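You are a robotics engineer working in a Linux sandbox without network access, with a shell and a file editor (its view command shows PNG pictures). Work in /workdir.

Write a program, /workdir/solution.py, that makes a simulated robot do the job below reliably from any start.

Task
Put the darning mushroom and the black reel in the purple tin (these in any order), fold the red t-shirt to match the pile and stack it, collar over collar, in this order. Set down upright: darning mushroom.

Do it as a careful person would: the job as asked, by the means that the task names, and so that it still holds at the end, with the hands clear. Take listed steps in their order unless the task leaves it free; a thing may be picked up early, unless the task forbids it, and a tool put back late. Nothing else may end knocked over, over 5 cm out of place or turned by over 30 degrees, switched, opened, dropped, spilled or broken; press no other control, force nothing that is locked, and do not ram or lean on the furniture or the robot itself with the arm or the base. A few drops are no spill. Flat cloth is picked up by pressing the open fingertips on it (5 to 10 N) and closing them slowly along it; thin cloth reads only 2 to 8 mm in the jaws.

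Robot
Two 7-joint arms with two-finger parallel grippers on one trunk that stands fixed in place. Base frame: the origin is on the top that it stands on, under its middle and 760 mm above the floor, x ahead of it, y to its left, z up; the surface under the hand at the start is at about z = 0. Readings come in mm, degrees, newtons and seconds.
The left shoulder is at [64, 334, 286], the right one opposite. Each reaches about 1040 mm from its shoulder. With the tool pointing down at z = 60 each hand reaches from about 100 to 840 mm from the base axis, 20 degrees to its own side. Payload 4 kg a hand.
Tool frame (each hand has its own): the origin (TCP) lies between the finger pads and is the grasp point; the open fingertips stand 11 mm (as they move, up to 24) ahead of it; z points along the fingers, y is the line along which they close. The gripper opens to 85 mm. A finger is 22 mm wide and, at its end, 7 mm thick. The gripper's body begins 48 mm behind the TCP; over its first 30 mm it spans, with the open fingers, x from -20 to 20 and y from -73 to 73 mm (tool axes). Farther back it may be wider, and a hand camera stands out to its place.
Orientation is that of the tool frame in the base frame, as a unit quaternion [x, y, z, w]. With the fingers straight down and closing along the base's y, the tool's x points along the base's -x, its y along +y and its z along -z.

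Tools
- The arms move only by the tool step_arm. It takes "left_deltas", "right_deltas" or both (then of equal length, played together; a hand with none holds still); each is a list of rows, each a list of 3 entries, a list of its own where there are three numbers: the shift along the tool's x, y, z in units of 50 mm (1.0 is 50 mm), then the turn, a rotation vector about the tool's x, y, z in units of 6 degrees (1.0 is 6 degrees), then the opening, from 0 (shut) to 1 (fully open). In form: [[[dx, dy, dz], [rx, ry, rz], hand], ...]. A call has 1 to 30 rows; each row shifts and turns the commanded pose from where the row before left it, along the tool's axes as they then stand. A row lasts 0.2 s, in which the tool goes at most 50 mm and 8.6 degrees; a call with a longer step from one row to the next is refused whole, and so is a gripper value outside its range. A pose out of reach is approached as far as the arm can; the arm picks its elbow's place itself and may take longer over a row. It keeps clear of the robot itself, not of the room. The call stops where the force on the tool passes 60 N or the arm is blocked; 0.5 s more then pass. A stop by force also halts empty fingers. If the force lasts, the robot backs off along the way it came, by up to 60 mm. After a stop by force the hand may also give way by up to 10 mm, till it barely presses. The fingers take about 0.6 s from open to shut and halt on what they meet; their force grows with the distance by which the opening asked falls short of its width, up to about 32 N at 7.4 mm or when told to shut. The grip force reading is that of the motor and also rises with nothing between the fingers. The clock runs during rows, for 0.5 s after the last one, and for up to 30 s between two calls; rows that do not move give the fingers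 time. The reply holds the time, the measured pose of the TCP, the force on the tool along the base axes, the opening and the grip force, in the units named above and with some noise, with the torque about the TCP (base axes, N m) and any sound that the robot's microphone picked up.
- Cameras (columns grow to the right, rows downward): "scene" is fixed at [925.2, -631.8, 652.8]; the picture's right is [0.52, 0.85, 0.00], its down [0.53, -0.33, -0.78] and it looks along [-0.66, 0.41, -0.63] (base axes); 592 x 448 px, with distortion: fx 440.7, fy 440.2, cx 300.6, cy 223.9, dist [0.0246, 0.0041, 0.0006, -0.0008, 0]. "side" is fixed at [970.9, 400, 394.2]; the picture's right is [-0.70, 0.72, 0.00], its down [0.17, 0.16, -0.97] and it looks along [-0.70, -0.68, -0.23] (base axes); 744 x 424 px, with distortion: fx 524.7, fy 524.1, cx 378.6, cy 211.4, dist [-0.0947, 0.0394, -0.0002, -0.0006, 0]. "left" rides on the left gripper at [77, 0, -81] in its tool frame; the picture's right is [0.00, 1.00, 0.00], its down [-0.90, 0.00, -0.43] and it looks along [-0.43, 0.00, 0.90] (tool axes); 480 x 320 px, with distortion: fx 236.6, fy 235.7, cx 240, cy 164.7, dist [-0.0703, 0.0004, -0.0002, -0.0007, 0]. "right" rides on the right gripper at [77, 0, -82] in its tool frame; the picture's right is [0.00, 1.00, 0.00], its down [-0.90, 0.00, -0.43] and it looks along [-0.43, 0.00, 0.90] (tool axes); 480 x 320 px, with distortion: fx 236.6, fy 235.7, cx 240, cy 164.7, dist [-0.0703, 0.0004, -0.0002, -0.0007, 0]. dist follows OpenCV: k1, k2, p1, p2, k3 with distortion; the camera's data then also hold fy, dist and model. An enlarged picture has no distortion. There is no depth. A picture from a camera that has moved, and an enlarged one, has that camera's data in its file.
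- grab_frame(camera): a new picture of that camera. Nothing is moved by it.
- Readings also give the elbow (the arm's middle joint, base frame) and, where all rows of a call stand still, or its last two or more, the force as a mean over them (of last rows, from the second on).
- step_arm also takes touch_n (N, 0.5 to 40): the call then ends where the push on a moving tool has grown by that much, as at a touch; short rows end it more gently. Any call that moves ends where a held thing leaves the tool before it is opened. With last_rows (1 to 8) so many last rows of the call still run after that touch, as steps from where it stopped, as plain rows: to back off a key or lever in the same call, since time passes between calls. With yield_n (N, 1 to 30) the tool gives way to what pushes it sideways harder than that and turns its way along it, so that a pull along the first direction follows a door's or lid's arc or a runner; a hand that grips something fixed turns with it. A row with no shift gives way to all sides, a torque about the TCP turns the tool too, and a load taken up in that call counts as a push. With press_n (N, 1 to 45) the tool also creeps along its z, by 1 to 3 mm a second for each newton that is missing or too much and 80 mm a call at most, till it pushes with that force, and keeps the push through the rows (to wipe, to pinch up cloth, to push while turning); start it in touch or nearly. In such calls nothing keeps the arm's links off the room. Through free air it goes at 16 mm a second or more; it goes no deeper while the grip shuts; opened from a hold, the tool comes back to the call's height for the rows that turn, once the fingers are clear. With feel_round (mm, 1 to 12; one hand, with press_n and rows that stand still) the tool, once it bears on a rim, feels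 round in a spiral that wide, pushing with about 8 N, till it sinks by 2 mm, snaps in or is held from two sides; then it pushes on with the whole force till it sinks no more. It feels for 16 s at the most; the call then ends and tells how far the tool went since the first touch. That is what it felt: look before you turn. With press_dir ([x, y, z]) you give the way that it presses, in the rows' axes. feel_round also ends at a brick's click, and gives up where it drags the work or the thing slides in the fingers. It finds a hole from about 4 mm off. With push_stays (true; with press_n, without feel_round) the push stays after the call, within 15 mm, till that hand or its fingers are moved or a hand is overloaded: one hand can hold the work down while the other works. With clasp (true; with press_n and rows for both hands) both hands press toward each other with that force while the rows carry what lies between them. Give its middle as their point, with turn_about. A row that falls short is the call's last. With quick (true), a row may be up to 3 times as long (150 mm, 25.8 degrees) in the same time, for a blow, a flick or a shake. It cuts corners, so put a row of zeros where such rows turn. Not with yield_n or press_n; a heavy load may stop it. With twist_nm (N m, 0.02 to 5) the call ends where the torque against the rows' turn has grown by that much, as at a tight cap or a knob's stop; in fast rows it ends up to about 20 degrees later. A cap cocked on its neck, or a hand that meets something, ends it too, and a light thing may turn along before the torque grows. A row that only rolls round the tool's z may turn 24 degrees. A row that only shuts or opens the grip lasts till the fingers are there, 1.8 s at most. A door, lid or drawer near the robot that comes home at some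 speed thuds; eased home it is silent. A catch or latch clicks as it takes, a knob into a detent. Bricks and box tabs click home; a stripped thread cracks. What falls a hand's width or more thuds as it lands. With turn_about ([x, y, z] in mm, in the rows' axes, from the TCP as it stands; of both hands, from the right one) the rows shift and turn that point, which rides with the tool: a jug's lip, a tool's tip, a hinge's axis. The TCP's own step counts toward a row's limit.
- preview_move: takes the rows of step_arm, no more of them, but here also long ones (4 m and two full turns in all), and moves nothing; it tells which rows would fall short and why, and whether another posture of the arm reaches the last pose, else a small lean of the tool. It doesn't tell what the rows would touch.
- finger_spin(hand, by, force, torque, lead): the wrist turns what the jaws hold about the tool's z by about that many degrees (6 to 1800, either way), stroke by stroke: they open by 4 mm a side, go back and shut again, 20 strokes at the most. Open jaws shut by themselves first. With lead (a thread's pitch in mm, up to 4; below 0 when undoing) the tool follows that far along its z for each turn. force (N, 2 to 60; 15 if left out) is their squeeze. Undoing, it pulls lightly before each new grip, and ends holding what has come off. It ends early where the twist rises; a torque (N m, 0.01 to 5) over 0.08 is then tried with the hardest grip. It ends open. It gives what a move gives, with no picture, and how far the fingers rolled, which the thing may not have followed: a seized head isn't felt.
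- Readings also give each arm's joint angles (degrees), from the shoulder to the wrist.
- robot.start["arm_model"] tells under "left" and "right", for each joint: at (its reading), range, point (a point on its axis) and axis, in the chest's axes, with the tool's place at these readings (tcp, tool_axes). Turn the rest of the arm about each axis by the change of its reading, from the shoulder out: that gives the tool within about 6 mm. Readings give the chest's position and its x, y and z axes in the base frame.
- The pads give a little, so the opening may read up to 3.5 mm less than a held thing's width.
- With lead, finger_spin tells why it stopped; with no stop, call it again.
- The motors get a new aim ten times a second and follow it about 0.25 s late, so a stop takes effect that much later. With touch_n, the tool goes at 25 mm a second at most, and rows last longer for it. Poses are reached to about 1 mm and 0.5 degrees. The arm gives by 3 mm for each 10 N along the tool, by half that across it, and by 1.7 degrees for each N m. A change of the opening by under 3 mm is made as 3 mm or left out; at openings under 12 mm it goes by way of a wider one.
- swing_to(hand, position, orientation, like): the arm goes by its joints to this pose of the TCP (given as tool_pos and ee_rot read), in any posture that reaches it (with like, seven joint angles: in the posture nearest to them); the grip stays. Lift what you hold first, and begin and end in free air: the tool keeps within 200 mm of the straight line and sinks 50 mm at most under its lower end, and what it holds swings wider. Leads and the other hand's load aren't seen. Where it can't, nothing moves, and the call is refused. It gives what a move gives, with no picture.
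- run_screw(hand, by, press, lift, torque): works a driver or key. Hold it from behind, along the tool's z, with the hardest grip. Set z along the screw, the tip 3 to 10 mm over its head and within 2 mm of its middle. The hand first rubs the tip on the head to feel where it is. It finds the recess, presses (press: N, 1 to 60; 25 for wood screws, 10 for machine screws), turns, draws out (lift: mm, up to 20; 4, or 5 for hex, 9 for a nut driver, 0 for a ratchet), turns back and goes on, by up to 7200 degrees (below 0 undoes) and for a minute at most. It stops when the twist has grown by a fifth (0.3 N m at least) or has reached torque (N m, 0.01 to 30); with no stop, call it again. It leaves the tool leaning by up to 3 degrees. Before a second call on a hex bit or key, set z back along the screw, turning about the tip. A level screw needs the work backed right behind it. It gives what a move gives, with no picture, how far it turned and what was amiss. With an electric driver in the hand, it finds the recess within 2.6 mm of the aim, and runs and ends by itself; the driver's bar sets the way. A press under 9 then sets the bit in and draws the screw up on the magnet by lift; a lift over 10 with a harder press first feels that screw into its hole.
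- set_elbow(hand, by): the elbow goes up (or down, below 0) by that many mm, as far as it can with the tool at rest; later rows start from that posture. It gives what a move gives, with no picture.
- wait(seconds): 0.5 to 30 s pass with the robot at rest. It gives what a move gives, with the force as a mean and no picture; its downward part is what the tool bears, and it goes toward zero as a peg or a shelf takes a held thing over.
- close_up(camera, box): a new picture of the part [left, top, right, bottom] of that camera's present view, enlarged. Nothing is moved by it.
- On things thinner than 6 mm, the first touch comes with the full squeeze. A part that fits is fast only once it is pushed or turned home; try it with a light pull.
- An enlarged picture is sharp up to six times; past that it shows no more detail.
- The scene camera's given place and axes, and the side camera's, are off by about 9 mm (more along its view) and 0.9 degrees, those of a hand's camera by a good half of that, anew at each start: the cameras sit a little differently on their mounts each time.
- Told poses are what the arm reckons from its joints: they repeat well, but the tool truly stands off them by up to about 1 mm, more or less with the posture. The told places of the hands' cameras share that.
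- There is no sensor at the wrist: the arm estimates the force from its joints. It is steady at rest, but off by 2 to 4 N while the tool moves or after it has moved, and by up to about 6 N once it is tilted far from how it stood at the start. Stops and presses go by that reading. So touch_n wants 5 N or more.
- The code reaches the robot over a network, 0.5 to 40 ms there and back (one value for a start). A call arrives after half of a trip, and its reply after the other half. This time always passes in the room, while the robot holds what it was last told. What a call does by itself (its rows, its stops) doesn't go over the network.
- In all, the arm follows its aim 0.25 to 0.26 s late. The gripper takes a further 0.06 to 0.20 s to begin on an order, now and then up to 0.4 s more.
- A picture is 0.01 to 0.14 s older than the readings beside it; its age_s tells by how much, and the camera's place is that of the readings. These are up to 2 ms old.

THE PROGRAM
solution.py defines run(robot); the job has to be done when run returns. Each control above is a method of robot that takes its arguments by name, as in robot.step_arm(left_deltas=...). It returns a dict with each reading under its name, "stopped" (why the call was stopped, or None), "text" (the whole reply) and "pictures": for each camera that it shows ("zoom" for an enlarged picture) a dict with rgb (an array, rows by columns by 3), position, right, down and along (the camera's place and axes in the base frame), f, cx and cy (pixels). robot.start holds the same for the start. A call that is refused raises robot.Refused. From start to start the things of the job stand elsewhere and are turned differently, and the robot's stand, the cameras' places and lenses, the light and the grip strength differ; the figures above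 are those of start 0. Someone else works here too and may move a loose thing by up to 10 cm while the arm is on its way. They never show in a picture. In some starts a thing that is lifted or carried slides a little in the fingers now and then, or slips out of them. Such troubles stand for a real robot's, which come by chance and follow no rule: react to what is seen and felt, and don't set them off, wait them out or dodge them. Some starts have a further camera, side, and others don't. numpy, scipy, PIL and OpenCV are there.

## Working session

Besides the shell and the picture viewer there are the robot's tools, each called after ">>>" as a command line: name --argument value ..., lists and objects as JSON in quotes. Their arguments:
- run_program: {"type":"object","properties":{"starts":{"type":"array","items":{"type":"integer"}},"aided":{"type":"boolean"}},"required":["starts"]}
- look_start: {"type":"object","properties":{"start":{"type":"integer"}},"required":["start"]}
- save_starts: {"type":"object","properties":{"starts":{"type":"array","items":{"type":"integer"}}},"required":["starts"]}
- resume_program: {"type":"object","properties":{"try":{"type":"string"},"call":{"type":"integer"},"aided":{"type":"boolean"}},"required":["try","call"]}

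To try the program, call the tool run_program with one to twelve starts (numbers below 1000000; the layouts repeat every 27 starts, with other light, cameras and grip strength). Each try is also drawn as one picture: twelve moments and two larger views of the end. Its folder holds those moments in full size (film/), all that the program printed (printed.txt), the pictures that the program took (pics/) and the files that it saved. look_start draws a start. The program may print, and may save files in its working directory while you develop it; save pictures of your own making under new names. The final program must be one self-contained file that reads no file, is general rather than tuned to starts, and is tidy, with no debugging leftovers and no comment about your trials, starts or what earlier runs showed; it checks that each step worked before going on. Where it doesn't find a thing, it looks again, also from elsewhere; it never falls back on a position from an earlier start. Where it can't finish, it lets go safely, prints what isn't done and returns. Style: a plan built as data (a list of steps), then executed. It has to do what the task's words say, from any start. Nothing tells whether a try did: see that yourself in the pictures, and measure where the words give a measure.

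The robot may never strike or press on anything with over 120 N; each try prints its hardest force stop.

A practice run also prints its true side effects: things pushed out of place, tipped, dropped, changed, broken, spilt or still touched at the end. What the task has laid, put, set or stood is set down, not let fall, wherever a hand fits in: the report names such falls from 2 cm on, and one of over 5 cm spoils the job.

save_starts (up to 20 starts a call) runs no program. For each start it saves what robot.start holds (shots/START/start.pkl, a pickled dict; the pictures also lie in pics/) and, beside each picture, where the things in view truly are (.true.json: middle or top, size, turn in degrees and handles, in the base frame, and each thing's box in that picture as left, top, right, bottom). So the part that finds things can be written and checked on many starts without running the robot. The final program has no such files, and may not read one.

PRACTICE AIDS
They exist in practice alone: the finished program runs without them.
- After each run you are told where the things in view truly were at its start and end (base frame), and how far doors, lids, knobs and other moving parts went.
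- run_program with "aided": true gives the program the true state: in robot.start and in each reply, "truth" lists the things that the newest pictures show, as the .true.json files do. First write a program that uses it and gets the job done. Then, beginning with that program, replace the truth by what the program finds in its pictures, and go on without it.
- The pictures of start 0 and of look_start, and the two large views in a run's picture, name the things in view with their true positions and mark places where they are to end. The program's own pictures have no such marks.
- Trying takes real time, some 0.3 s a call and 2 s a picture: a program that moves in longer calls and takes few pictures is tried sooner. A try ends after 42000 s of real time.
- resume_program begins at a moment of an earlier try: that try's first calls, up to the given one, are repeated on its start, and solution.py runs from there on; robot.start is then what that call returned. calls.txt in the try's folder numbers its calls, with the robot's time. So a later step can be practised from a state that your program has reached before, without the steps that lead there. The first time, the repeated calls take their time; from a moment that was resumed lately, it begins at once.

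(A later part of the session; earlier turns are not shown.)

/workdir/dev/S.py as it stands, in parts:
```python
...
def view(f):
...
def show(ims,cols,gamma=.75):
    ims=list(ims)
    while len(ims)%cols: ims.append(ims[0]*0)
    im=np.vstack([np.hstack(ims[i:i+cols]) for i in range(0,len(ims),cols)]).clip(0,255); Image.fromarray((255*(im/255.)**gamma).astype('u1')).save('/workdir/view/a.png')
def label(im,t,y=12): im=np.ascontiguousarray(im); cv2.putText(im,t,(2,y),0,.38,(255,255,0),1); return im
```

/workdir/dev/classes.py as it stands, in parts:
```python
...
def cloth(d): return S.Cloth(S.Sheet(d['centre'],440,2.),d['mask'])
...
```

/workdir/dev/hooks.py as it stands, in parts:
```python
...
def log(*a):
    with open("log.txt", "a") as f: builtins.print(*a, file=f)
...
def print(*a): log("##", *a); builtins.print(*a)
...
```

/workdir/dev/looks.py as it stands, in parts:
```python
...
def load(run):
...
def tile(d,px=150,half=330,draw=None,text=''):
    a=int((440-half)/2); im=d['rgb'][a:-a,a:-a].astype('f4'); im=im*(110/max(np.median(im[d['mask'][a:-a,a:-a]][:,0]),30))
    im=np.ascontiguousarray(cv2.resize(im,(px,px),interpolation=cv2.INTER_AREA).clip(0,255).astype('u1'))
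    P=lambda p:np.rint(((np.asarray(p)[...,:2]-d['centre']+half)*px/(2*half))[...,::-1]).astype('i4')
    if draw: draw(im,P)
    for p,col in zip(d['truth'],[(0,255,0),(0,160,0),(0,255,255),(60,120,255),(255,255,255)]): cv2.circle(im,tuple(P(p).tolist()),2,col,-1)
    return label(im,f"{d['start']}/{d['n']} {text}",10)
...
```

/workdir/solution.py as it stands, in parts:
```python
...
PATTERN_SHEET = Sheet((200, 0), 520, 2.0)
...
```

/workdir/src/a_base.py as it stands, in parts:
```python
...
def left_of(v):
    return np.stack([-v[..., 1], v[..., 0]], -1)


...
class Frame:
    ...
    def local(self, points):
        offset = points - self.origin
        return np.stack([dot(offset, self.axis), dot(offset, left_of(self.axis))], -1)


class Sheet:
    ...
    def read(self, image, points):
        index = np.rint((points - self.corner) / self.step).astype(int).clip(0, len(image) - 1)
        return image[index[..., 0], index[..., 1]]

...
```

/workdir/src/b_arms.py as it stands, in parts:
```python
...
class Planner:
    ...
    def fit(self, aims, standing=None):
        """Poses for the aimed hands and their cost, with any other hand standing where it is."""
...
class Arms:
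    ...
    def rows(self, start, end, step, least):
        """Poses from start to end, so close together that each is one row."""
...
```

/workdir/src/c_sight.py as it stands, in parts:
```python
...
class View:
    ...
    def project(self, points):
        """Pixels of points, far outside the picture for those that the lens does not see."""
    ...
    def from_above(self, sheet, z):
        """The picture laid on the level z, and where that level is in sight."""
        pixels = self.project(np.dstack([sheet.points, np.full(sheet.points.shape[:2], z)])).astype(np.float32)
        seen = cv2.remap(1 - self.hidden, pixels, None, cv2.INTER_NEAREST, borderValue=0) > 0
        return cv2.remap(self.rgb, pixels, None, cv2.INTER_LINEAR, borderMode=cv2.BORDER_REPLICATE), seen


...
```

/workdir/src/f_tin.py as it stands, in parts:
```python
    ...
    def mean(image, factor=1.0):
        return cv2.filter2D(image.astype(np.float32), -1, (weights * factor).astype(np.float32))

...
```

```bash
cd /workdir; cat /tmp/cal.py; cat dev/e4.py; ls runs; cat dev/looks.py dev/t_rec.py dev/ed.py dev/kin.py; cat /tmp/face2.py
```

```text
import sys; sys.path.insert(0,'/workdir/dev')
from S import *
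from scipy import ndimage, optimize
import itertools
np.set_printoptions(precision=1,suppress=True)
def probes(gap,T):
    half,tip=gap/2,S.finger_length(gap)
    out=[]
    for side in (1,-1):
        for y in (1,2.5,4,5.5):
            for d in (.6,1.8,3.5): out+= [(11,side*(half+y),tip-d,1),(11,side*(half+y),tip+d,-1)]
        for z in (1,2.5,4,5.5):
            for d in (.5,1.5,3): out+= [(11,side*(half+T-d),tip-z,1),(11,side*(half+T+d),tip-z,-1)]
    return np.array(out)
def cal(va,vb,gaps,T=7):
    ch=np.log(va.rgb+6)-np.log(vb.rgb+6); ch-=np.median(ch[:150],(0,1))
    ev=cv2.GaussianBlur((S.norm(cv2.GaussianBlur(ch,(0,0),.6))/.5).clip(0,1),(0,0),.7)
    pr=np.concatenate([probes(g,T) for g in gaps]); pose=va.p['pose'][va.cam]; A=S.axes_of(pose); P=S.tcp_of(pose)+pr[:,:3]@A.T
    def score(d):
        px=va.project(P-(d@A.T)[...,None,:])
        return ndimage.map_coordinates(ev,np.moveaxis(px[...,::-1],-1,0),order=1)@pr[:,3]/len(pr)*2
    G=np.array(list(itertools.product(np.arange(-18.,19,1.5),repeat=3))); g=G[score(G).argmax()]
    r=optimize.minimize(lambda d:-score(d),g,method='Nelder-Mead',options=dict(initial_simplex=g+np.r_[np.zeros((1,3)),np.eye(3)],xatol=.05))
    return r.x,-r.fun,ev,va.project(P-r.x@A.T),pr
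D=[];ims=[]
for r in sorted(glob.glob('/workdir/runs/01[23]_start*')):
    for h in S.HANDS:
        v={g:view(glob.glob(f'{r}/p*gap{g}_{h}.pkl')[0]) for g in (85,40,0)}
        gp={g:v[g].p['pose'][h][6] for g in v}
        a=cal(v[85],v[40],[gp[85],gp[40]]); b=cal(v[85],v[0],[gp[85]]); c=cal(v[85],v[40],[gp[40]])
        print(r[-7:],h,gp[85],gp[40],a[0],round(a[1],2),b[0]-a[0],round(b[1],2),c[0]-a[0],round(c[1],2)); D.append(a[0])
        im=np.dstack([a[2]]*3)*255; k=2; im=np.ascontiguousarray(cv2.resize(im[170:240,110:370],None,fx=k,fy=k).astype('u1'))
        for p,w in zip(a[3],a[4][:,3]): cv2.circle(im,tuple(np.rint((p-[110,170]+.5)*k-.5).astype(int)),0,(0,160,0) if w>0 else (255,0,0))
        ims.append(im)
print(np.mean(D,0),np.std(D,0)); show(ims,3,1)
def run(robot):
    import time
    log("wall", time.time())
    spy = DEV["spy"] = Spy(robot)
    job = Job(spy); arms = job.arms; P = arms.planner
    def dump(name, r):
        log("=====", name); log({k: v for k, v in r.items() if k not in ("pictures", "text", "truth")} if isinstance(r, dict) else r); log(r.get("text") if isinstance(r, dict) else "")
    def attempt(name, f):
        t = time.time()
        try: r = f(); dump(name + f" [{time.time() - t:.1f}s]", r); return r
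        except Exception as e: log("=====", name, "EXC", type(e), e)
    for gap in (85, 40, 0):
        arms.shift(HANDS, gap=gap); arms.shift(HANDS, gap=gap, rows=2)
        DEV["tag"] = f"gap{gap}"
        for h in HANDS:
            v = job.eyes.view(h)
            if gap < 85: spy.close_up(h, [160, 130, 320, 237])
    z = [0, 0, 0]
    attempt("preview ok", lambda: robot.preview_move(left_deltas=[[[0, 0, 1], z, 1], [[0, 0, 2], z, 1]]))
    attempt("preview far", lambda: robot.preview_move(left_deltas=[[[0, 0, 1], z, 1], [[-14, 0, 0], z, 1], [[14, 0, 0], z, 1]]))
    attempt("preview clash", lambda: robot.preview_move(left_deltas=[[[0, 0, 1], z, 1], [[0, -9, -1], z, 1]], right_deltas=[[z, z, 1], [z, z, 1]]))
    attempt("preview body", lambda: robot.preview_move(left_deltas=[[[0, 0, 1], z, 1], [[9, 1, 0], z, 1]]))
    attempt("preview spin", lambda: robot.preview_move(left_deltas=[[z, [0, 0, 15], 1], [z, [0, 0, 15], 1], [z, [0, 0, 15], 1]]))
    attempt("preview spin2", lambda: robot.preview_move(left_deltas=[[z, [0, 0, -15], 1], [z, [0, 0, -15], 1], [z, [0, 0, -15], 1]]))
    attempt("elbow down", lambda: robot.set_elbow(hand="left", by=-120))
    attempt("elbow up", lambda: robot.set_elbow(hand="left", by=300))
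    attempt("elbow up r", lambda: robot.set_elbow(hand="right", by=300))
    r = attempt("wait", lambda: robot.wait(seconds=0.5))
    p = np.array(r["left_tool_pos"]) + [0, 150, 0]
    attempt("swing", lambda: robot.swing_to(hand="left", position=list(p), orientation=list(r["left_ee_rot"])))
    q = list(r["left_joint angles"]); q[2] += 30
    attempt("swing like", lambda: robot.swing_to(hand="left", position=list(p), orientation=list(r["left_ee_rot"]), like=q))
    log("wall", time.time())
003_start1
004_start1
005_start1
005_start16
005_start2
005_start6
006_start1
006_start10
006_start16
006_start2
006_start21
006_start22
006_start23
006_start5
006_start6
006_start7
007_start1
007_start10
007_start16
007_start2
007_start21
007_start22
007_start23
007_start5
007_start6
007_start7
008_start23
009_start16
010_start0
010_start1
010_start11
010_start13
010_start16
010_start19
010_start25
010_start3
010_start4
010_start5
010_start8
010_start9
011_start0
011_start1
011_start11
011_start12
011_start2
011_start3
011_start4
011_start5
011_start6
011_start7
011_start8
011_start9
012_start0
012_start1
012_start2
012_start3
012_start4
012_start5
013_start11
013_start12
013_start6
013_start7
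013_start8
013_start9
# looks.py RUN -> builds dev/looks_RUN.pkl: list of dict(start,file,rgb,mask,truth,centre)
import sys; sys.path.insert(0,'/workdir/dev')
from S import *
def truth(v):
    for t in v.p.get('truth') or []:
        if t['name']=='red t-shirt' and 'own_corners' in t: return np.array(t['own_corners']+[t['neck']],float)
def load(run):
    fn=f'/workdir/dev/looks_{run}.pkl'
    if os.path.exists(fn): return pickle.load(open(fn,'rb'))
    L=[]
    for r in sorted(glob.glob(f'/workdir/runs/{run}_start*'),key=lambda r:int(r.split('start')[1])):
        last=None
        for n in sorted(glob.glob(r+'/p*_look_*.note')):
            o=pickle.load(open(n,'rb'))['outline']; v=view(n[:-5]+'.pkl'); T=truth(v)
            if T is None or (last is not None and np.abs(T-last).max()<6): continue
            last=T; c=(o.min(0)+o.max(0))/2; sh=S.Sheet(c,440,2.); m,_=S.silhouette([v],sh,5,S.is_red)
            L.append(dict(start=int(r.split('start')[1]),n=int(os.path.basename(n)[1:4]),file=n[:-5]+'.pkl',rgb=v.from_above(sh,5)[0].clip(0,255).astype('u1'),mask=m,truth=T,centre=c))
    pickle.dump(L,open(fn,'wb')); return L
def tile(d,px=150,half=330,draw=None,text=''):
    a=int((440-half)/2); im=d['rgb'][a:-a,a:-a].astype('f4'); im=im*(110/max(np.median(im[d['mask'][a:-a,a:-a]][:,0]),30))
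    im=np.ascontiguousarray(cv2.resize(im,(px,px),interpolation=cv2.INTER_AREA).clip(0,255).astype('u1'))
    P=lambda p:np.rint(((np.asarray(p)[...,:2]-d['centre']+half)*px/(2*half))[...,::-1]).astype('i4')
    if draw: draw(im,P)
    for p,col in zip(d['truth'],[(0,255,0),(0,160,0),(0,255,255),(60,120,255),(255,255,255)]): cv2.circle(im,tuple(P(p).tolist()),2,col,-1)
    return label(im,f"{d['start']}/{d['n']} {text}",10)
if __name__=='__main__':
    L=load(sys.argv[1]); print(len(L)); st=[int(s) for s in sys.argv[2].split(',')] if len(sys.argv)>2 else None
    show([tile(d) for d in L if st is None or d['start'] in st],13,.8)
import sys,time; sys.path.insert(0,'/workdir/dev')
from classes import *
L=load(sys.argv[1]); tiles=[]; t0=time.time(); n=0
for d in L:
    c=cloth(d)
    if c.spread<.42: continue
    lie,fr=c.recognise(); n+=1; T=d['truth'][:,:2]
    cs=c.corners(lie,fr) if lie else {}
    err={k:S.norm(T[(0,1) if k[0]=='hem' else (2,3),]-t.point).min() for k,t in cs.items()}
    def draw(im,P):
        if lie:
            cv2.polylines(im,[P(np.array([fr.at(*p) for p in S.PATTERN]))],True,(200,200,0),1)
            for k,t in cs.items(): cv2.circle(im,tuple(P(t.point).tolist()),5,(0,255,0) if err[k]<50 else (255,0,255),1)
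    tiles.append((c.misfit,tile(d,140,draw=draw,text=f"{c.spread:.2f} {c.misfit:.1f} {S.LIES.index(lie) if lie else ''}")))
tiles.sort(key=lambda t:t[0]); print(n,(time.time()-t0)/n); show([t[1] for t in tiles if float(os.environ.get("LO",0))<t[0]<float(os.environ.get("HI",99))],13,.8)
def sub(f,a,b):
    f='/workdir/'+f; s=open(f).read(); assert s.count(a)==1,(f,s.count(a),a); open(f,'w').write(s.replace(a,b))
def cut(f,a,b,new):
    f='/workdir/'+f; s=open(f).read(); i=s.index(a); j=s.index(b,i) if b else len(s); open(f,'w').write(s[:i]+new+s[j:])
import numpy as np
from scipy.spatial.transform import Rotation as Rot
def rodr(a,t):
    K=np.array([[0,-a[2],a[1]],[a[2],0,-a[0]],[-a[1],a[0],0]]); return np.eye(3)+np.sin(t)*K+(1-np.cos(t))*K@K
class Arm:
    def __init__(s,start,h):
        m=start['arm_model'][h]; c=np.array(start['chest position'])
        s.q0=np.radians(m['at']); s.lim=np.radians(m['range']); s.pt=np.array(m['point'])+c; s.ax=np.array(m['axis']); s.ax/=np.linalg.norm(s.ax,axis=1)[:,None]
        s.tcp=np.array(m['tcp'])+c; s.R0=Rot.from_matrix(np.array(m['tool_axes']).T).as_matrix()
    def fk(s,q):
        R=np.eye(3); t=np.zeros(3); P=[];A=[]
        for i in range(7):
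            P.append(R@s.pt[i]+t); A.append(R@s.ax[i])
            Q=rodr(s.ax[i],q[i]-s.q0[i]); t=t+R@(s.pt[i]-Q@s.pt[i]); R=R@Q
        return R@s.tcp+t,R@s.R0,np.array(P),np.array(A)
    def ik(s,p,R,q,n=60):
        q=q.copy()
        for it in range(n):
            x,X,P,A=s.fk(q); e=np.r_[(p-x)/300,Rot.from_matrix(R@X.T).as_rotvec()]
            J=np.vstack([np.cross(A,x-P).T/300,A.T]); Ji=J.T@np.linalg.inv(J@J.T+1e-3*np.eye(6))
            mid=s.lim.mean(1); half=(s.lim[:,1]-s.lim[:,0])/2
            g=-0.05*((q-mid)/half)**5; g[2]-=0.03*q[2]
            d=Ji@e+(np.eye(7)-Ji@J)@g; d*=min(1,.3/np.abs(d).max()); q=np.clip(q+d,s.lim[:,0]+.03,s.lim[:,1]-.03); q[3]=max(q[3],.2)
        x,X,P,A=s.fk(q)
        return q,np.linalg.norm(p-x),np.degrees(Rot.from_matrix(R@X.T).magnitude())
if __name__=='__main__':
    from common import *
    np.set_printoptions(precision=1,suppress=True)
    s=load(1)
    for h in('left','right'):
        a=Arm(s,h); x,X,P,A=a.fk(np.zeros(7)); print(h,x,X,P,A,sep='\n')
import sys; sys.path.insert(0,'/workdir/dev')
from S import *
from looks import truth
from scipy import ndimage
import itertools
def neckline(view,neck,colour=S.is_red,z=5):
    sheet=S.Sheet(neck.at(-35),130,1.0)
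    rgb,seen=view.from_above(sheet,z)
    light=cv2.GaussianBlur(np.log(rgb.sum(-1)+9.),(0,0),1.1)
    inside=sheet.distance(ndimage.binary_fill_holes(S.closed(colour(rgb),3))&seen)<-22
    def sample(image,offset): return cv2.remap(image,(sheet.points+offset-sheet.corner)[...,::-1].astype('f4'),None,cv2.INTER_LINEAR,borderMode=cv2.BORDER_REPLICATE)
    pieces={}
    for angle in (-50,-25,0,25,50):
        normal=S.toward(S.heading(-neck.axis)+angle)
        smooth=np.mean([sample(light,k*S.left_of(normal)) for k in np.arange(-9,10,1.5)],0)
        valley=(np.minimum(sample(smooth,5*normal),sample(smooth,-5*normal))-smooth)*inside
        pieces[angle]=normal,ndimage.maximum_filter(valley,7)
    near=S.norm(sheet.points-neck.at(-50))<42
    best=max(np.sort([sample(v,r*(n+neck.axis)) for n,v in pieces.values()],0)[1][near].max() for r in (38,46,55,66))
    return best*1000,np.max([v for n,v in pieces.values()],0)
if __name__=='__main__':
  ims=[]
  for n in sorted(glob.glob('/workdir/runs/011_start*/p*_face_z*.note')):
    N=pickle.load(open(n,'rb')); v=view(n[:-5]+'.pkl'); T=truth(v)
    if T is None: continue
    hem=T[:2,:2].mean(0); ax=T[4,:2]-hem
    if S.norm(ax)<370 or S.norm(T[0,:2]-T[1,:2])<250: continue
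    s,l=neckline(v,S.Frame(T[4,:2],S.unit(ax))); ims.append((N['face'],round(s),v.name[:7]))
  ims.sort(key=lambda r:r[0]); print(ims); out=[]
  for f in sorted(glob.glob('/workdir/runs/011_start*/p00*_pile_z*.pkl')):
    v=view(f); t=v.T.get('folded yellow t-shirt')
    if t:
        ax=S.toward(t['yaw']+90); print(v.name,[round(neckline(v,S.Frame(np.array(t['centre'][:2])+100*a,a),S.is_yellow,51)[0]) for a in (ax,-ax)],end='; '); out.append(label(cv2.resize(v.rgb,(240,160)).clip(0,255).astype('u1'),v.name))
  show(out,6)
```

```bash
cd /workdir; ls runs/*|head -80; for d in runs/012*; do ls $d; done; nproc; free -g
```

```text
runs/003_start1:
pics

runs/004_start1:
calls.txt
film
film.png
p000_right.pkl
p001_scene.pkl
p002_side.pkl
p003_scene.pkl
p004_side.pkl
p005_right.pkl
p006_left.pkl
pics
printed.txt
solution.py

runs/005_start1:
calls.txt
film
film.png
p000_right.pkl
p001_right.pkl
p002_scene.pkl
p003_side.pkl
p004_left.pkl
p005_left.pkl
p006_scene.pkl
p007_left.pkl
p008_scene.pkl
p009_side.pkl
p010_left.pkl
p011_right.pkl
pics
printed.txt
solution.py

runs/005_start16:
calls.txt
film
film.png
p000_right.pkl
p001_right.pkl
p002_scene.pkl
p003_side.pkl
p004_left.pkl
p005_left.pkl
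p006_scene.pkl
p007_left.pkl
p008_scene.pkl
p009_side.pkl
p010_left.pkl
p011_right.pkl
pics
printed.txt
solution.py

runs/005_start2:
calls.txt
film
film.png
p000_right.pkl
p001_right.pkl
p002_scene.pkl
p003_side.pkl
p004_left.pkl
p005_left.pkl
p006_scene.pkl
p007_left.pkl
p008_scene.pkl
p009_side.pkl
p010_left.pkl
p011_right.pkl
pics
printed.txt
solution.py

runs/005_start6:
calls.txt
calls.txt
film
film.png
log.txt
p000_gap85_left.pkl
p001_gap85_right.pkl
p002_gap40_left.pkl
p003_gap40_zleft.pkl
p004_gap40_right.pkl
p005_gap40_zright.pkl
p006_gap0_left.pkl
p007_gap0_zleft.pkl
p008_gap0_right.pkl
p009_gap0_zright.pkl
pics
printed.txt
solution.py
calls.txt
film
film.png
log.txt
p000_gap85_left.pkl
p001_gap85_right.pkl
p002_gap40_left.pkl
p003_gap40_zleft.pkl
p004_gap40_right.pkl
p005_gap40_zright.pkl
p006_gap0_left.pkl
p007_gap0_zleft.pkl
p008_gap0_right.pkl
p009_gap0_zright.pkl
pics
printed.txt
solution.py
calls.txt
film
film.png
log.txt
p000_gap85_left.pkl
p001_gap85_right.pkl
p002_gap40_left.pkl
p003_gap40_zleft.pkl
p004_gap40_right.pkl
p005_gap40_zright.pkl
p006_gap0_left.pkl
p007_gap0_zleft.pkl
p008_gap0_right.pkl
p009_gap0_zright.pkl
pics
printed.txt
solution.py
calls.txt
film
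film.png
log.txt
p000_gap85_left.pkl
p001_gap85_right.pkl
p002_gap40_left.pkl
p003_gap40_zleft.pkl
p004_gap40_right.pkl
p005_gap40_zright.pkl
p006_gap0_left.pkl
p007_gap0_zleft.pkl
p008_gap0_right.pkl
p009_gap0_zright.pkl
pics
printed.txt
solution.py
calls.txt
film
film.png
log.txt
p000_gap85_left.pkl
p001_gap85_right.pkl
p002_gap40_left.pkl
p003_gap40_zleft.pkl
p004_gap40_right.pkl
p005_gap40_zright.pkl
p006_gap0_left.pkl
p007_gap0_zleft.pkl
p008_gap0_right.pkl
p009_gap0_zright.pkl
pics
printed.txt
solution.py
calls.txt
film
film.png
log.txt
p000_gap85_left.pkl
p001_gap85_right.pkl
p002_gap40_left.pkl
p003_gap40_zleft.pkl
p004_gap40_right.pkl
p005_gap40_zright.pkl
p006_gap0_left.pkl
p007_gap0_zleft.pkl
p008_gap0_right.pkl
p009_gap0_zright.pkl
pics
printed.txt
solution.py
2
               total        used        free      shared  buff/cache   available
Mem:               3           0           3           0           0           3
Swap:              0           0           0
```

```bash
cd /workdir; grep -v "^  \." runs/012_start0/log.txt | cut -c1-420 | head -120
```

```text
wall 1798436023.2690983
===== preview ok [0.2s]
{'stopped': None, 'every row is in reach': ''}
every row is in reach
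===== preview far [0.6s]
{'stopped': None, 'left hand would fall short': 'row 2, 3 (row 2: joint 4, 6 at its end (1 is at the shoulder); short by 569.0 mm and 0.0 degrees; another posture of the arm reaches the last pose)'}
left hand would fall short: row 2, 3 (row 2: joint 4, 6 at its end (1 is at the shoulder); short by 569.0 mm and 0.0 degrees; another posture of the arm reaches the last pose)
===== preview clash [0.6s]
{'stopped': None, 'left hand would fall short': 'row 2 (row 2: joint 6 at its end (1 is at the shoulder); short by 327.0 mm and 0.0 degrees; no clear posture reaches the last pose from here)'}
left hand would fall short: row 2 (row 2: joint 6 at its end (1 is at the shoulder); short by 327.0 mm and 0.0 degrees; no clear posture reaches the last pose from here)
===== preview body [0.9s]
{'stopped': None, 'left hand would fall short': "row 2 (row 2: the arm would meet the robot's body; short by 27.0 mm and 0.0 degrees; no clear posture reaches the last pose from here; it does with the tool turned by [-11.0, 11.0, 0.0] degrees about the base axes)"}
left hand would fall short: row 2 (row 2: the arm would meet the robot's body; short by 27.0 mm and 0.0 degrees; no clear posture reaches the last pose from here; it does with the tool turned by [-11.0, 11.0, 0.0] degrees about the base axes)
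===== preview spin [0.7s]
{'stopped': None, 'left hand would fall short': 'row 1, 2, 3 (row 1: joint 6, 7 at its end (1 is at the shoulder); short by 1.0 mm and 20.0 degrees; another posture of the arm reaches the last pose)'}
left hand would fall short: row 1, 2, 3 (row 1: joint 6, 7 at its end (1 is at the shoulder); short by 1.0 mm and 20.0 degrees; another posture of the arm reaches the last pose)
===== preview spin2 [0.3s]
{'stopped': None, 'every row is in reach': ''}
every row is in reach
===== elbow down [13.6s]
{'stopped': None, 'time': 10.3, 'left_tool_pos': [457.4, -46.5, 372.3], 'left_ee_rot': [0.0, 1.0, 0.0, 0.0], 'left_ft_force': [0.8, 0.0, -1.1], 'left_wrist_torque': [-0.09, 0.18, -0.02], 'left_finger_gap': 0.0, 'left_finger_force': 22.1, 'left_joint angles': [20.8, 54.8, -94.9, 45.4, 66.0, 117.0, 106.3], 'left_elbow': [382.0, 221.0, 534.0], 'right_tool_pos': [435.3, -549.1, 363.4], 'right_ee_rot': [0.0, 1.0, 0.0, 0.0
time: 10.3
left_tool_pos: [457.4, -46.5, 372.3]
left_ee_rot: [0.0, 1.0, 0.0, 0.0]
left_ft_force: [0.8, 0.0, -1.1]
left_wrist_torque: [-0.09, 0.18, -0.02]
left_finger_gap: 0.0
left_finger_force: 22.1
left_joint angles: [20.8, 54.8, -94.9, 45.4, 66.0, 117.0, 106.3]
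left_elbow: [382.0, 221.0, 534.0]
right_tool_pos: [435.3, -549.1, 363.4]
right_ee_rot: [0.0, 1.0, 0.0, 0.0]
right_ft_force: [0.1, 0.0, -0.1]
right_wrist_torque: [0.01, 0.01, -0.01]
right_finger_gap: 0.0
right_finger_force: 26.1
right_joint angles: [-3.2, 18.5, 39.8, 77.3, -11.7, 88.3, -138.1]
right_elbow: [197.2, -343.9, 684.1]
chest position: [0.0, 0.0, 285.9]
chest axes: [[1.0, 0.0, 0.0], [0.0, 1.0, 0.0], [0.0, 0.0, 1.0]]
===== elbow up [12.3s]
{'stopped': None, 'time': 13.4, 'left_tool_pos': [457.3, -46.4, 372.5], 'left_ee_rot': [0.0, 1.0, 0.0, 0.0], 'left_ft_force': [0.2, -0.3, -2.3], 'left_wrist_torque': [0.01, 0.02, 0.0], 'left_finger_gap': 0.0, 'left_finger_force': 21.6, 'left_joint angles': [33.7, 36.1, -23.9, 46.3, 14.0, 99.7, 129.0], 'left_elbow': [268.1, 198.1, 626.9], 'left hand out of reach, approached as far as the arm can': 'row 1', 'right_tool
time: 13.4
left_tool_pos: [457.3, -46.4, 372.5]
left_ee_rot: [0.0, 1.0, 0.0, 0.0]
left_ft_force: [0.2, -0.3, -2.3]
left_wrist_torque: [0.01, 0.02, 0.0]
left_finger_gap: 0.0
left_finger_force: 21.6
left_joint angles: [33.7, 36.1, -23.9, 46.3, 14.0, 99.7, 129.0]
left_elbow: [268.1, 198.1, 626.9]
left hand out of reach, approached as far as the arm can: row 1
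right_tool_pos: [435.3, -549.1, 363.3]
right_ee_rot: [0.0, 1.0, 0.0, 0.0]
right_ft_force: [-0.1, 0.0, 0.0]
right_wrist_torque: [0.01, -0.01, 0.0]
right_finger_gap: 0.0
right_finger_force: 25.5
right_joint angles: [-3.2, 18.5, 39.8, 77.3, -11.7, 88.3, -138.1]
right_elbow: [197.2, -343.9, 684.1]
chest position: [0.0, 0.0, 285.9]
chest axes: [[1.0, 0.0, 0.0], [0.0, 1.0, 0.0], [0.0, 0.0, 1.0]]
===== elbow up r [6.0s]
{'stopped': None, 'time': 15.1, 'left_tool_pos': [457.4, -46.5, 372.5], 'left_ee_rot': [0.0, 1.0, 0.0, 0.0], 'left_ft_force': [0.2, -0.4, -2.4], 'left_wrist_torque': [0.03, 0.02, 0.0], 'left_finger_gap': 0.0, 'left_finger_force': 21.9, 'left_joint angles': [33.7, 36.1, -24.0, 46.3, 14.1, 99.7, 128.9], 'left_elbow': [268.1, 198.1, 626.9], 'right_tool_pos': [435.3, -549.2, 363.5], 'right_ee_rot': [0.0, 1.0, 0.0, 0.0], 
time: 15.1
left_tool_pos: [457.4, -46.5, 372.5]
left_ee_rot: [0.0, 1.0, 0.0, 0.0]
left_ft_force: [0.2, -0.4, -2.4]
left_wrist_torque: [0.03, 0.02, 0.0]
left_finger_gap: 0.0
left_finger_force: 21.9
left_joint angles: [33.7, 36.1, -24.0, 46.3, 14.1, 99.7, 128.9]
left_elbow: [268.1, 198.1, 626.9]
right_tool_pos: [435.3, -549.2, 363.5]
right_ee_rot: [0.0, 1.0, 0.0, 0.0]
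right_ft_force: [-0.5, 0.2, -0.3]
right_wrist_torque: [-0.05, -0.08, 0.1]
right_finger_gap: 0.0
right_finger_force: 25.8
right_joint angles: [-20.6, 16.6, 14.0, 76.6, -4.0, 87.3, -145.7]
right_elbow: [171.9, -378.2, 688.9]
right hand out of reach, approached as far as the arm can: row 1
chest position: [0.0, 0.0, 285.9]
chest axes: [[1.0, 0.0, 0.0], [0.0, 1.0, 0.0], [0.0, 0.0, 1.0]]
===== wait [3.0s]
{'stopped': None, 'time': 16.1, 'left_tool_pos': [457.4, -46.4, 372.4], 'left_ee_rot': [0.0, 1.0, 0.0, 0.0], 'left_ft_force': [0.1, -0.5, -2.4], 'left_mean force': [0.2, -0.44, -2.39], 'left_wrist_torque': [0.03, 0.01, -0.01], 'left_finger_gap': 0.0, 'left_finger_force': 22.1, 'left_joint angles': [33.7, 36.1, -24.0, 46.3, 14.1, 99.7, 128.9], 'left_elbow': [268.1, 198.1, 626.9], 'right_tool_pos': [435.3, -549.1, 363.
time: 16.1
left_tool_pos: [457.4, -46.4, 372.4]
left_ee_rot: [0.0, 1.0, 0.0, 0.0]
left_ft_force: [0.1, -0.5, -2.4]
left_mean force: [0.2, -0.44, -2.39]
left_wrist_torque: [0.03, 0.01, -0.01]
left_finger_gap: 0.0
left_finger_force: 22.1
left_joint angles: [33.7, 36.1, -24.0, 46.3, 14.1, 99.7, 128.9]
left_elbow: [268.1, 198.1, 626.9]
right_tool_pos: [435.3, -549.1, 363.3]
right_ee_rot: [0.0, 1.0, 0.0, 0.0]
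right_ft_force: [-0.6, 0.3, -0.4]
right_mean force: [-0.59, 0.24, -0.35]
right_wrist_torque: [-0.06, -0.1, 0.11]
right_finger_gap: 0.0
right_finger_force: 25.6
right_joint angles: [-20.6, 16.6, 14.1, 76.6, -4.0, 87.3, -145.7]
right_elbow: [171.9, -378.2, 688.9]
chest position: [0.0, 0.0, 285.9]
chest axes: [[1.0, 0.0, 0.0], [0.0, 1.0, 0.0], [0.0, 0.0, 1.0]]
===== swing [7.8s]
{'stopped': None, 'time': 17.8, 'left_tool_pos': [457.1, 104.1, 372.3], 'left_ee_rot': [0.0, 1.0, -0.001, 0.001], 'left_ft_force': [0.8, -0.8, -0.1], 'left_wrist_torque': [0.1, 0.09, -0.17], 'left_finger_gap': 0.0, 'left_finger_force': 22.7, 'left_joint angles': [13.3, 21.8, -25.7, 69.6, 9.2, 90.5, 142.7], 'left_elbow': [210.9, 300.9, 678.0], 'right_tool_pos': [435.4, -548.9, 363.3], 'right_ee_rot': [0.0, 1.0, 0.0, 0
time: 17.8
left_tool_pos: [457.1, 104.1, 372.3]
left_ee_rot: [0.0, 1.0, -0.001, 0.001]
left_ft_force: [0.8, -0.8, -0.1]
left_wrist_torque: [0.1, 0.09, -0.17]
left_finger_gap: 0.0
left_finger_force: 22.7
left_joint angles: [13.3, 21.8, -25.7, 69.6, 9.2, 90.5, 142.7]
left_elbow: [210.9, 300.9, 678.0]
right_tool_pos: [435.4, -548.9, 363.3]
right_ee_rot: [0.0, 1.0, 0.0, 0.0]
```

```bash
cd /workdir; python3 dev/looks.py 011; python3 - <<'E'
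import pickle
s=pickle.load(open('shots/0/start.pkl','rb'))
for h in ('left','right'):
    m=s['arm_model'][h]; print(h,m['range'],m['at'])
E
```

```text
150
left [[-175.0, 175.0], [-126.0, 126.0], [-175.0, 175.0], [2.0, 145.0], [-175.0, 175.0], [-117.0, 117.0], [-175.0, 175.0]] [43.76, 34.21, 1.08, 46.97, -0.61, 98.82, 137.03]
right [[-175.0, 175.0], [-126.0, 126.0], [-175.0, 175.0], [2.0, 145.0], [-175.0, 175.0], [-117.0, 117.0], [-175.0, 175.0]] [-3.16, 18.5, 39.81, 77.3, -11.71, 88.33, -138.14]
```

View /workdir/view/a.png

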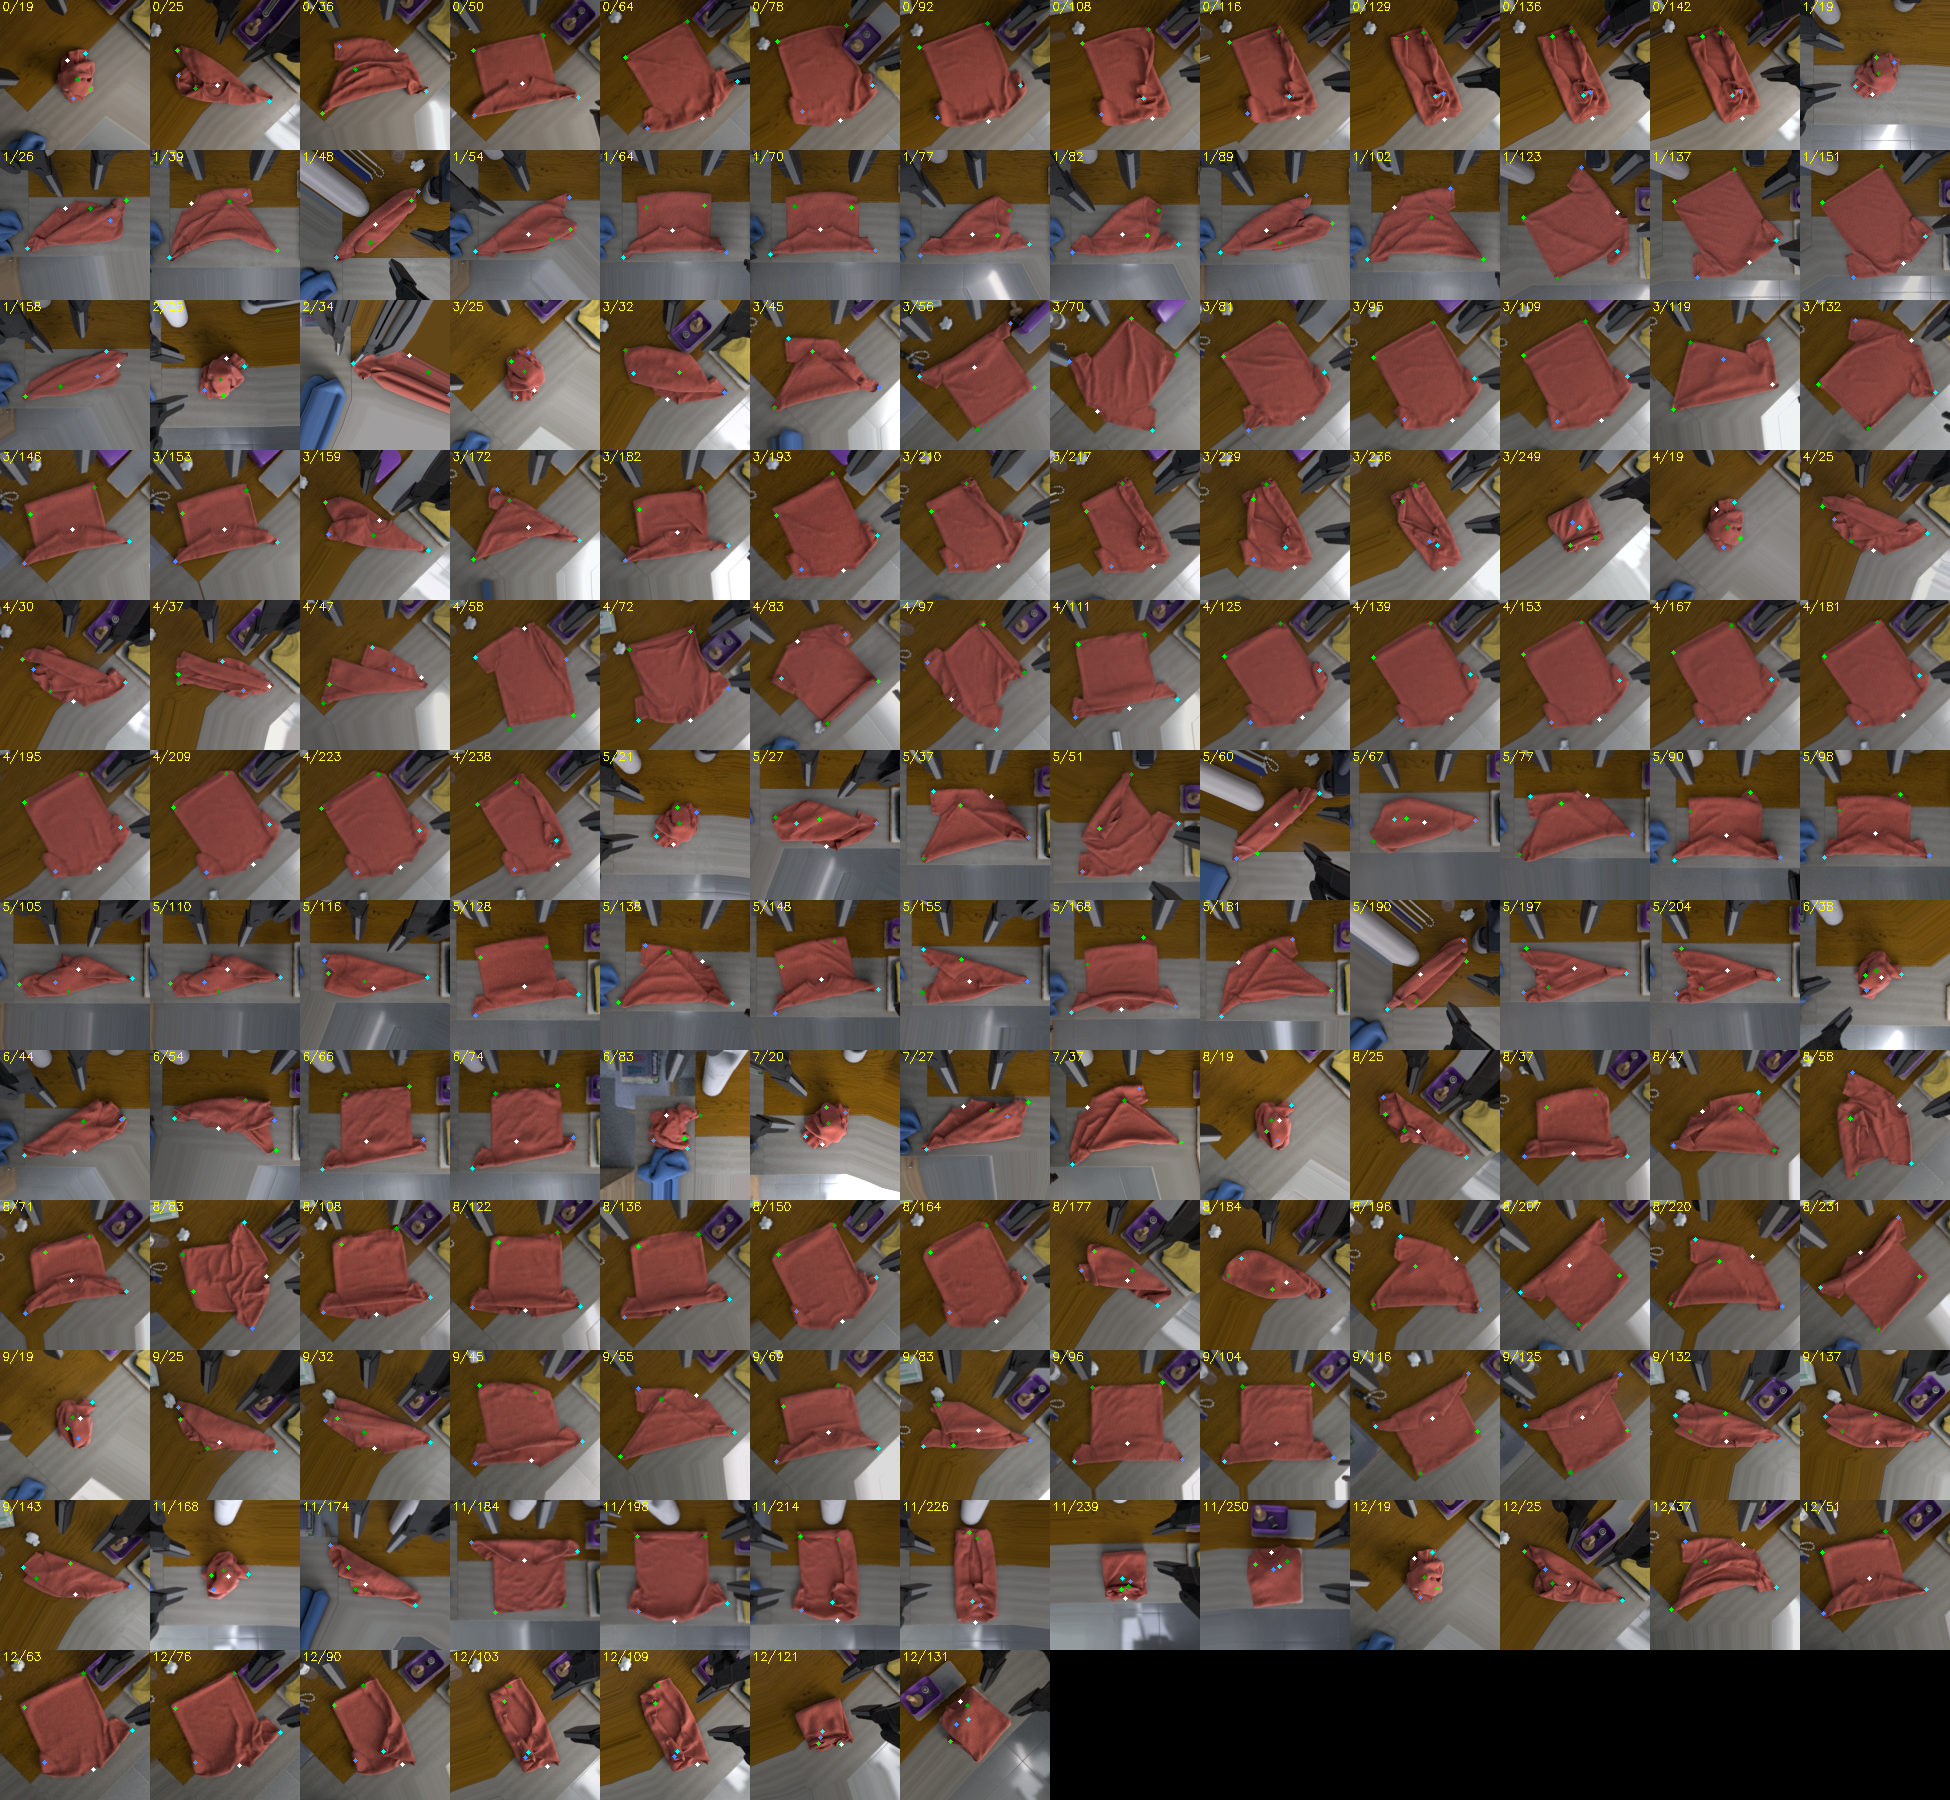

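```bash
cd /workdir; cat dev/classes.py | head -12; cat > /tmp/sl.py <<'E'
import sys; sys.path.insert(0,'/workdir/dev')
from classes import *
L=load('011'); want=[(4,125),(4,195),(3,95),(3,193),(0,92),(0,64),(12,76),(12,63),(11,198),(1,151),(1,137),(8,150),(4,58),(3,132),(1,123)]
ims=[]
for s,n in want:
    d=[d for d in L if (d['start'],d['n'])==(s,n)][0]; c=cloth(d); m,fr=c.fit(S.LIES[0]); v=view(d['file'])
    u,w=np.meshgrid(np.arange(480,130,-1.6),np.arange(-290,290,1.6),indexing='ij')
    P=fr.origin+u[...,None]*fr.axis+w[...,None]*S.left_of(fr.axis)
    px=v.project(np.dstack([P,np.full(u.shape,5.)])).astype('f4'); im=cv2.remap(v.rgb,px,None,cv2.INTER_LINEAR); im=np.ascontiguousarray((im*130/np.median(im[80:150,130:230,0])).clip(0,255).astype('u1'))
    Q=lambda l:np.rint(np.c_[(l[:,1]+290)/1.6,(480-l[:,0])/1.6]).astype('i4')
    cv2.polylines(im,[Q(S.PATTERN)],True,(200,200,0),1)
    T=fr.local(d['truth'][:,:2])
    for p in Q(T)[2:]: cv2.circle(im,tuple(p.tolist()),3,(0,255,255),-1)
    ims.append(label(im,f"{s}/{n} {m:.1f} {np.rint(T[2]).astype(int)} {np.rint(T[3]).astype(int)} z{d['truth'][2:4,2].astype(int)}"))
show(ims,4,.9)
E
python3 /tmp/sl.py
```

```text
import sys; sys.path.insert(0,'/workdir/dev')
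from looks import *
def cloth(d): return S.Cloth(S.Sheet(d['centre'],440,2.),d['mask'])
def classify(d):
    """kind, frame, mirror from the truth; truth 0,1 hem; 2,3 cuffs (0-3 and 1-2 or 0-2, 1-3 same side)"""
    T=d['truth'][:,:2]; D=lambda a,b:S.norm(T[a]-T[b]); hem=T[:2].mean(0); cuff=T[2:4].mean(0)
    if D(0,1)>250 and S.norm(T[4]-hem)>375 and D(2,3)>300: ax=S.unit(T[4]-hem); return 'flat',S.Frame(T[4]-423*ax,ax),1
    if D(2,3)>420 and D(0,1)>235 and S.norm(cuff-hem)>190:
        ax=S.left_of(S.unit(T[2]-T[3])); ax*=np.sign(ax@(cuff-hem)); return 'tee',S.Frame(cuff-325*ax,ax),1
    for h,c in ((0,2),(1,3),(0,3),(1,2)):
        if D(h,c)>440 and D(2,3)>370 and D(0,1)>200 and cloth(d).spread>.55:
            line=S.unit(T[c]-T[h]); m=np.sign(S.left_of(line)@(T[5-c]-T[h])); return 'diag',S.Frame((T[h]+T[c])/2,line),m
```

View /workdir/view/a.png

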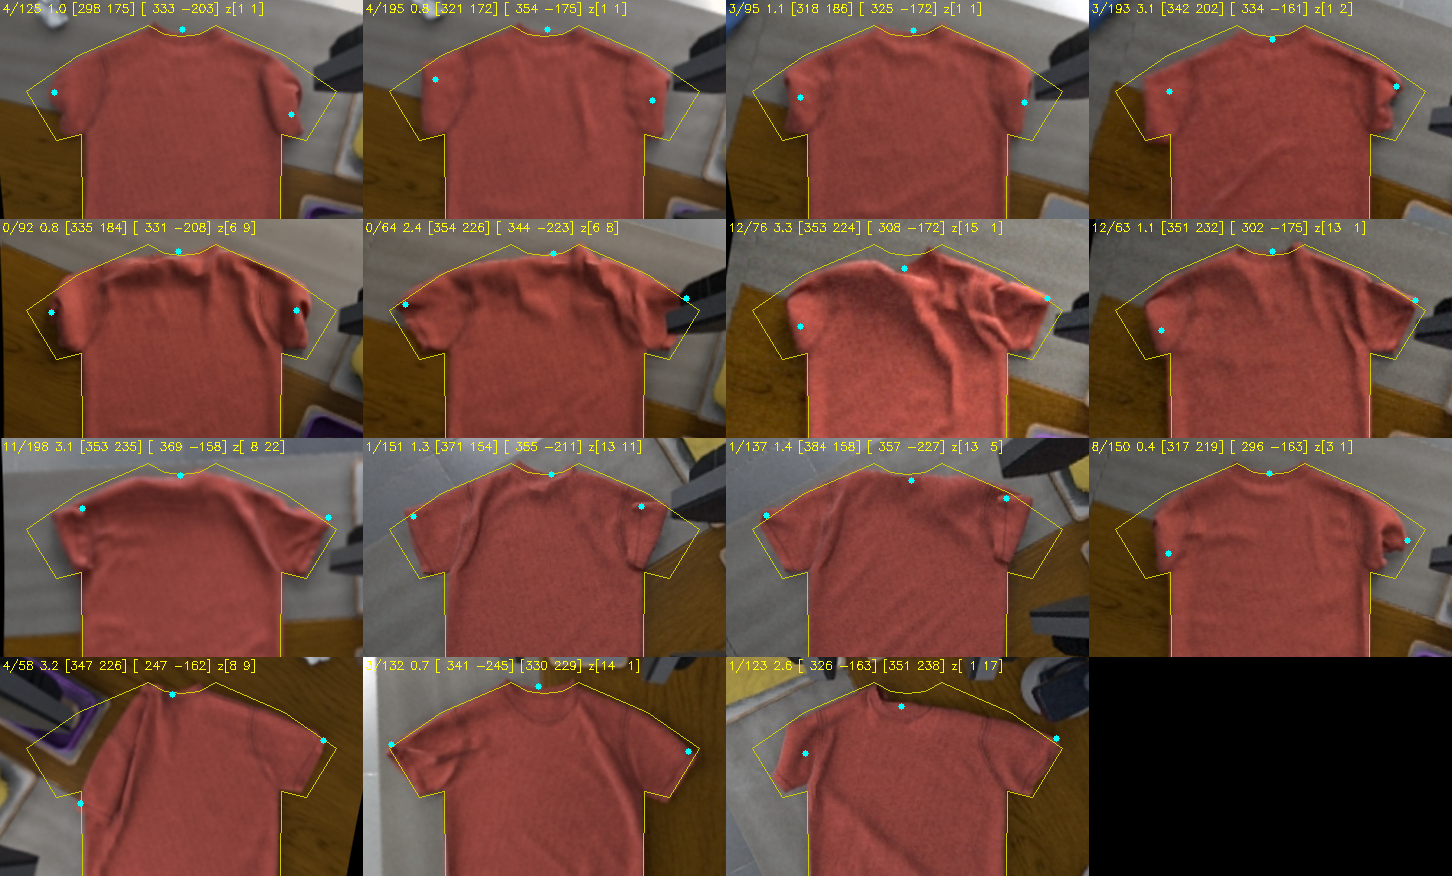

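```bash
cd /workdir; cat > /tmp/sl2.py <<'E'
import sys; sys.path.insert(0,'/workdir/dev')
from classes import *
L=load('011'); rows=[]
for d in L:
    c=cloth(d)
    if c.spread<.75: continue
    m,fr=c.fit(S.LIES[0])
    if m>3.5: continue
    v=view(d['file']); rgb=v.from_above(c.sheet,5)[0]
    light=np.log(rgb.sum(-1)+9); inner=c.distances<-12
    w=(c.distances<-4).astype('f4')
    bl=lambda s:cv2.GaussianBlur(light*w,(0,0),s)/np.maximum(cv2.GaussianBlur(w,(0,0),s),1e-3)
    dog=np.abs(bl(2)-bl(15))
    err=S.PATTERN_SHEET.read(S.LIES[0].errors,fr.local(c.outline))
    r=(dog[inner]>.08).mean()*100
    rows.append((r,tile(d,200,half=290,text=f"m{m:.1f} e{np.percentile(err,96):.0f} r{r:.1f}")))
rows.sort(key=lambda r:r[0]); show([r[1] for r in rows],8,.9)
E
python3 /tmp/sl2.py
```

```text
(no output)
```

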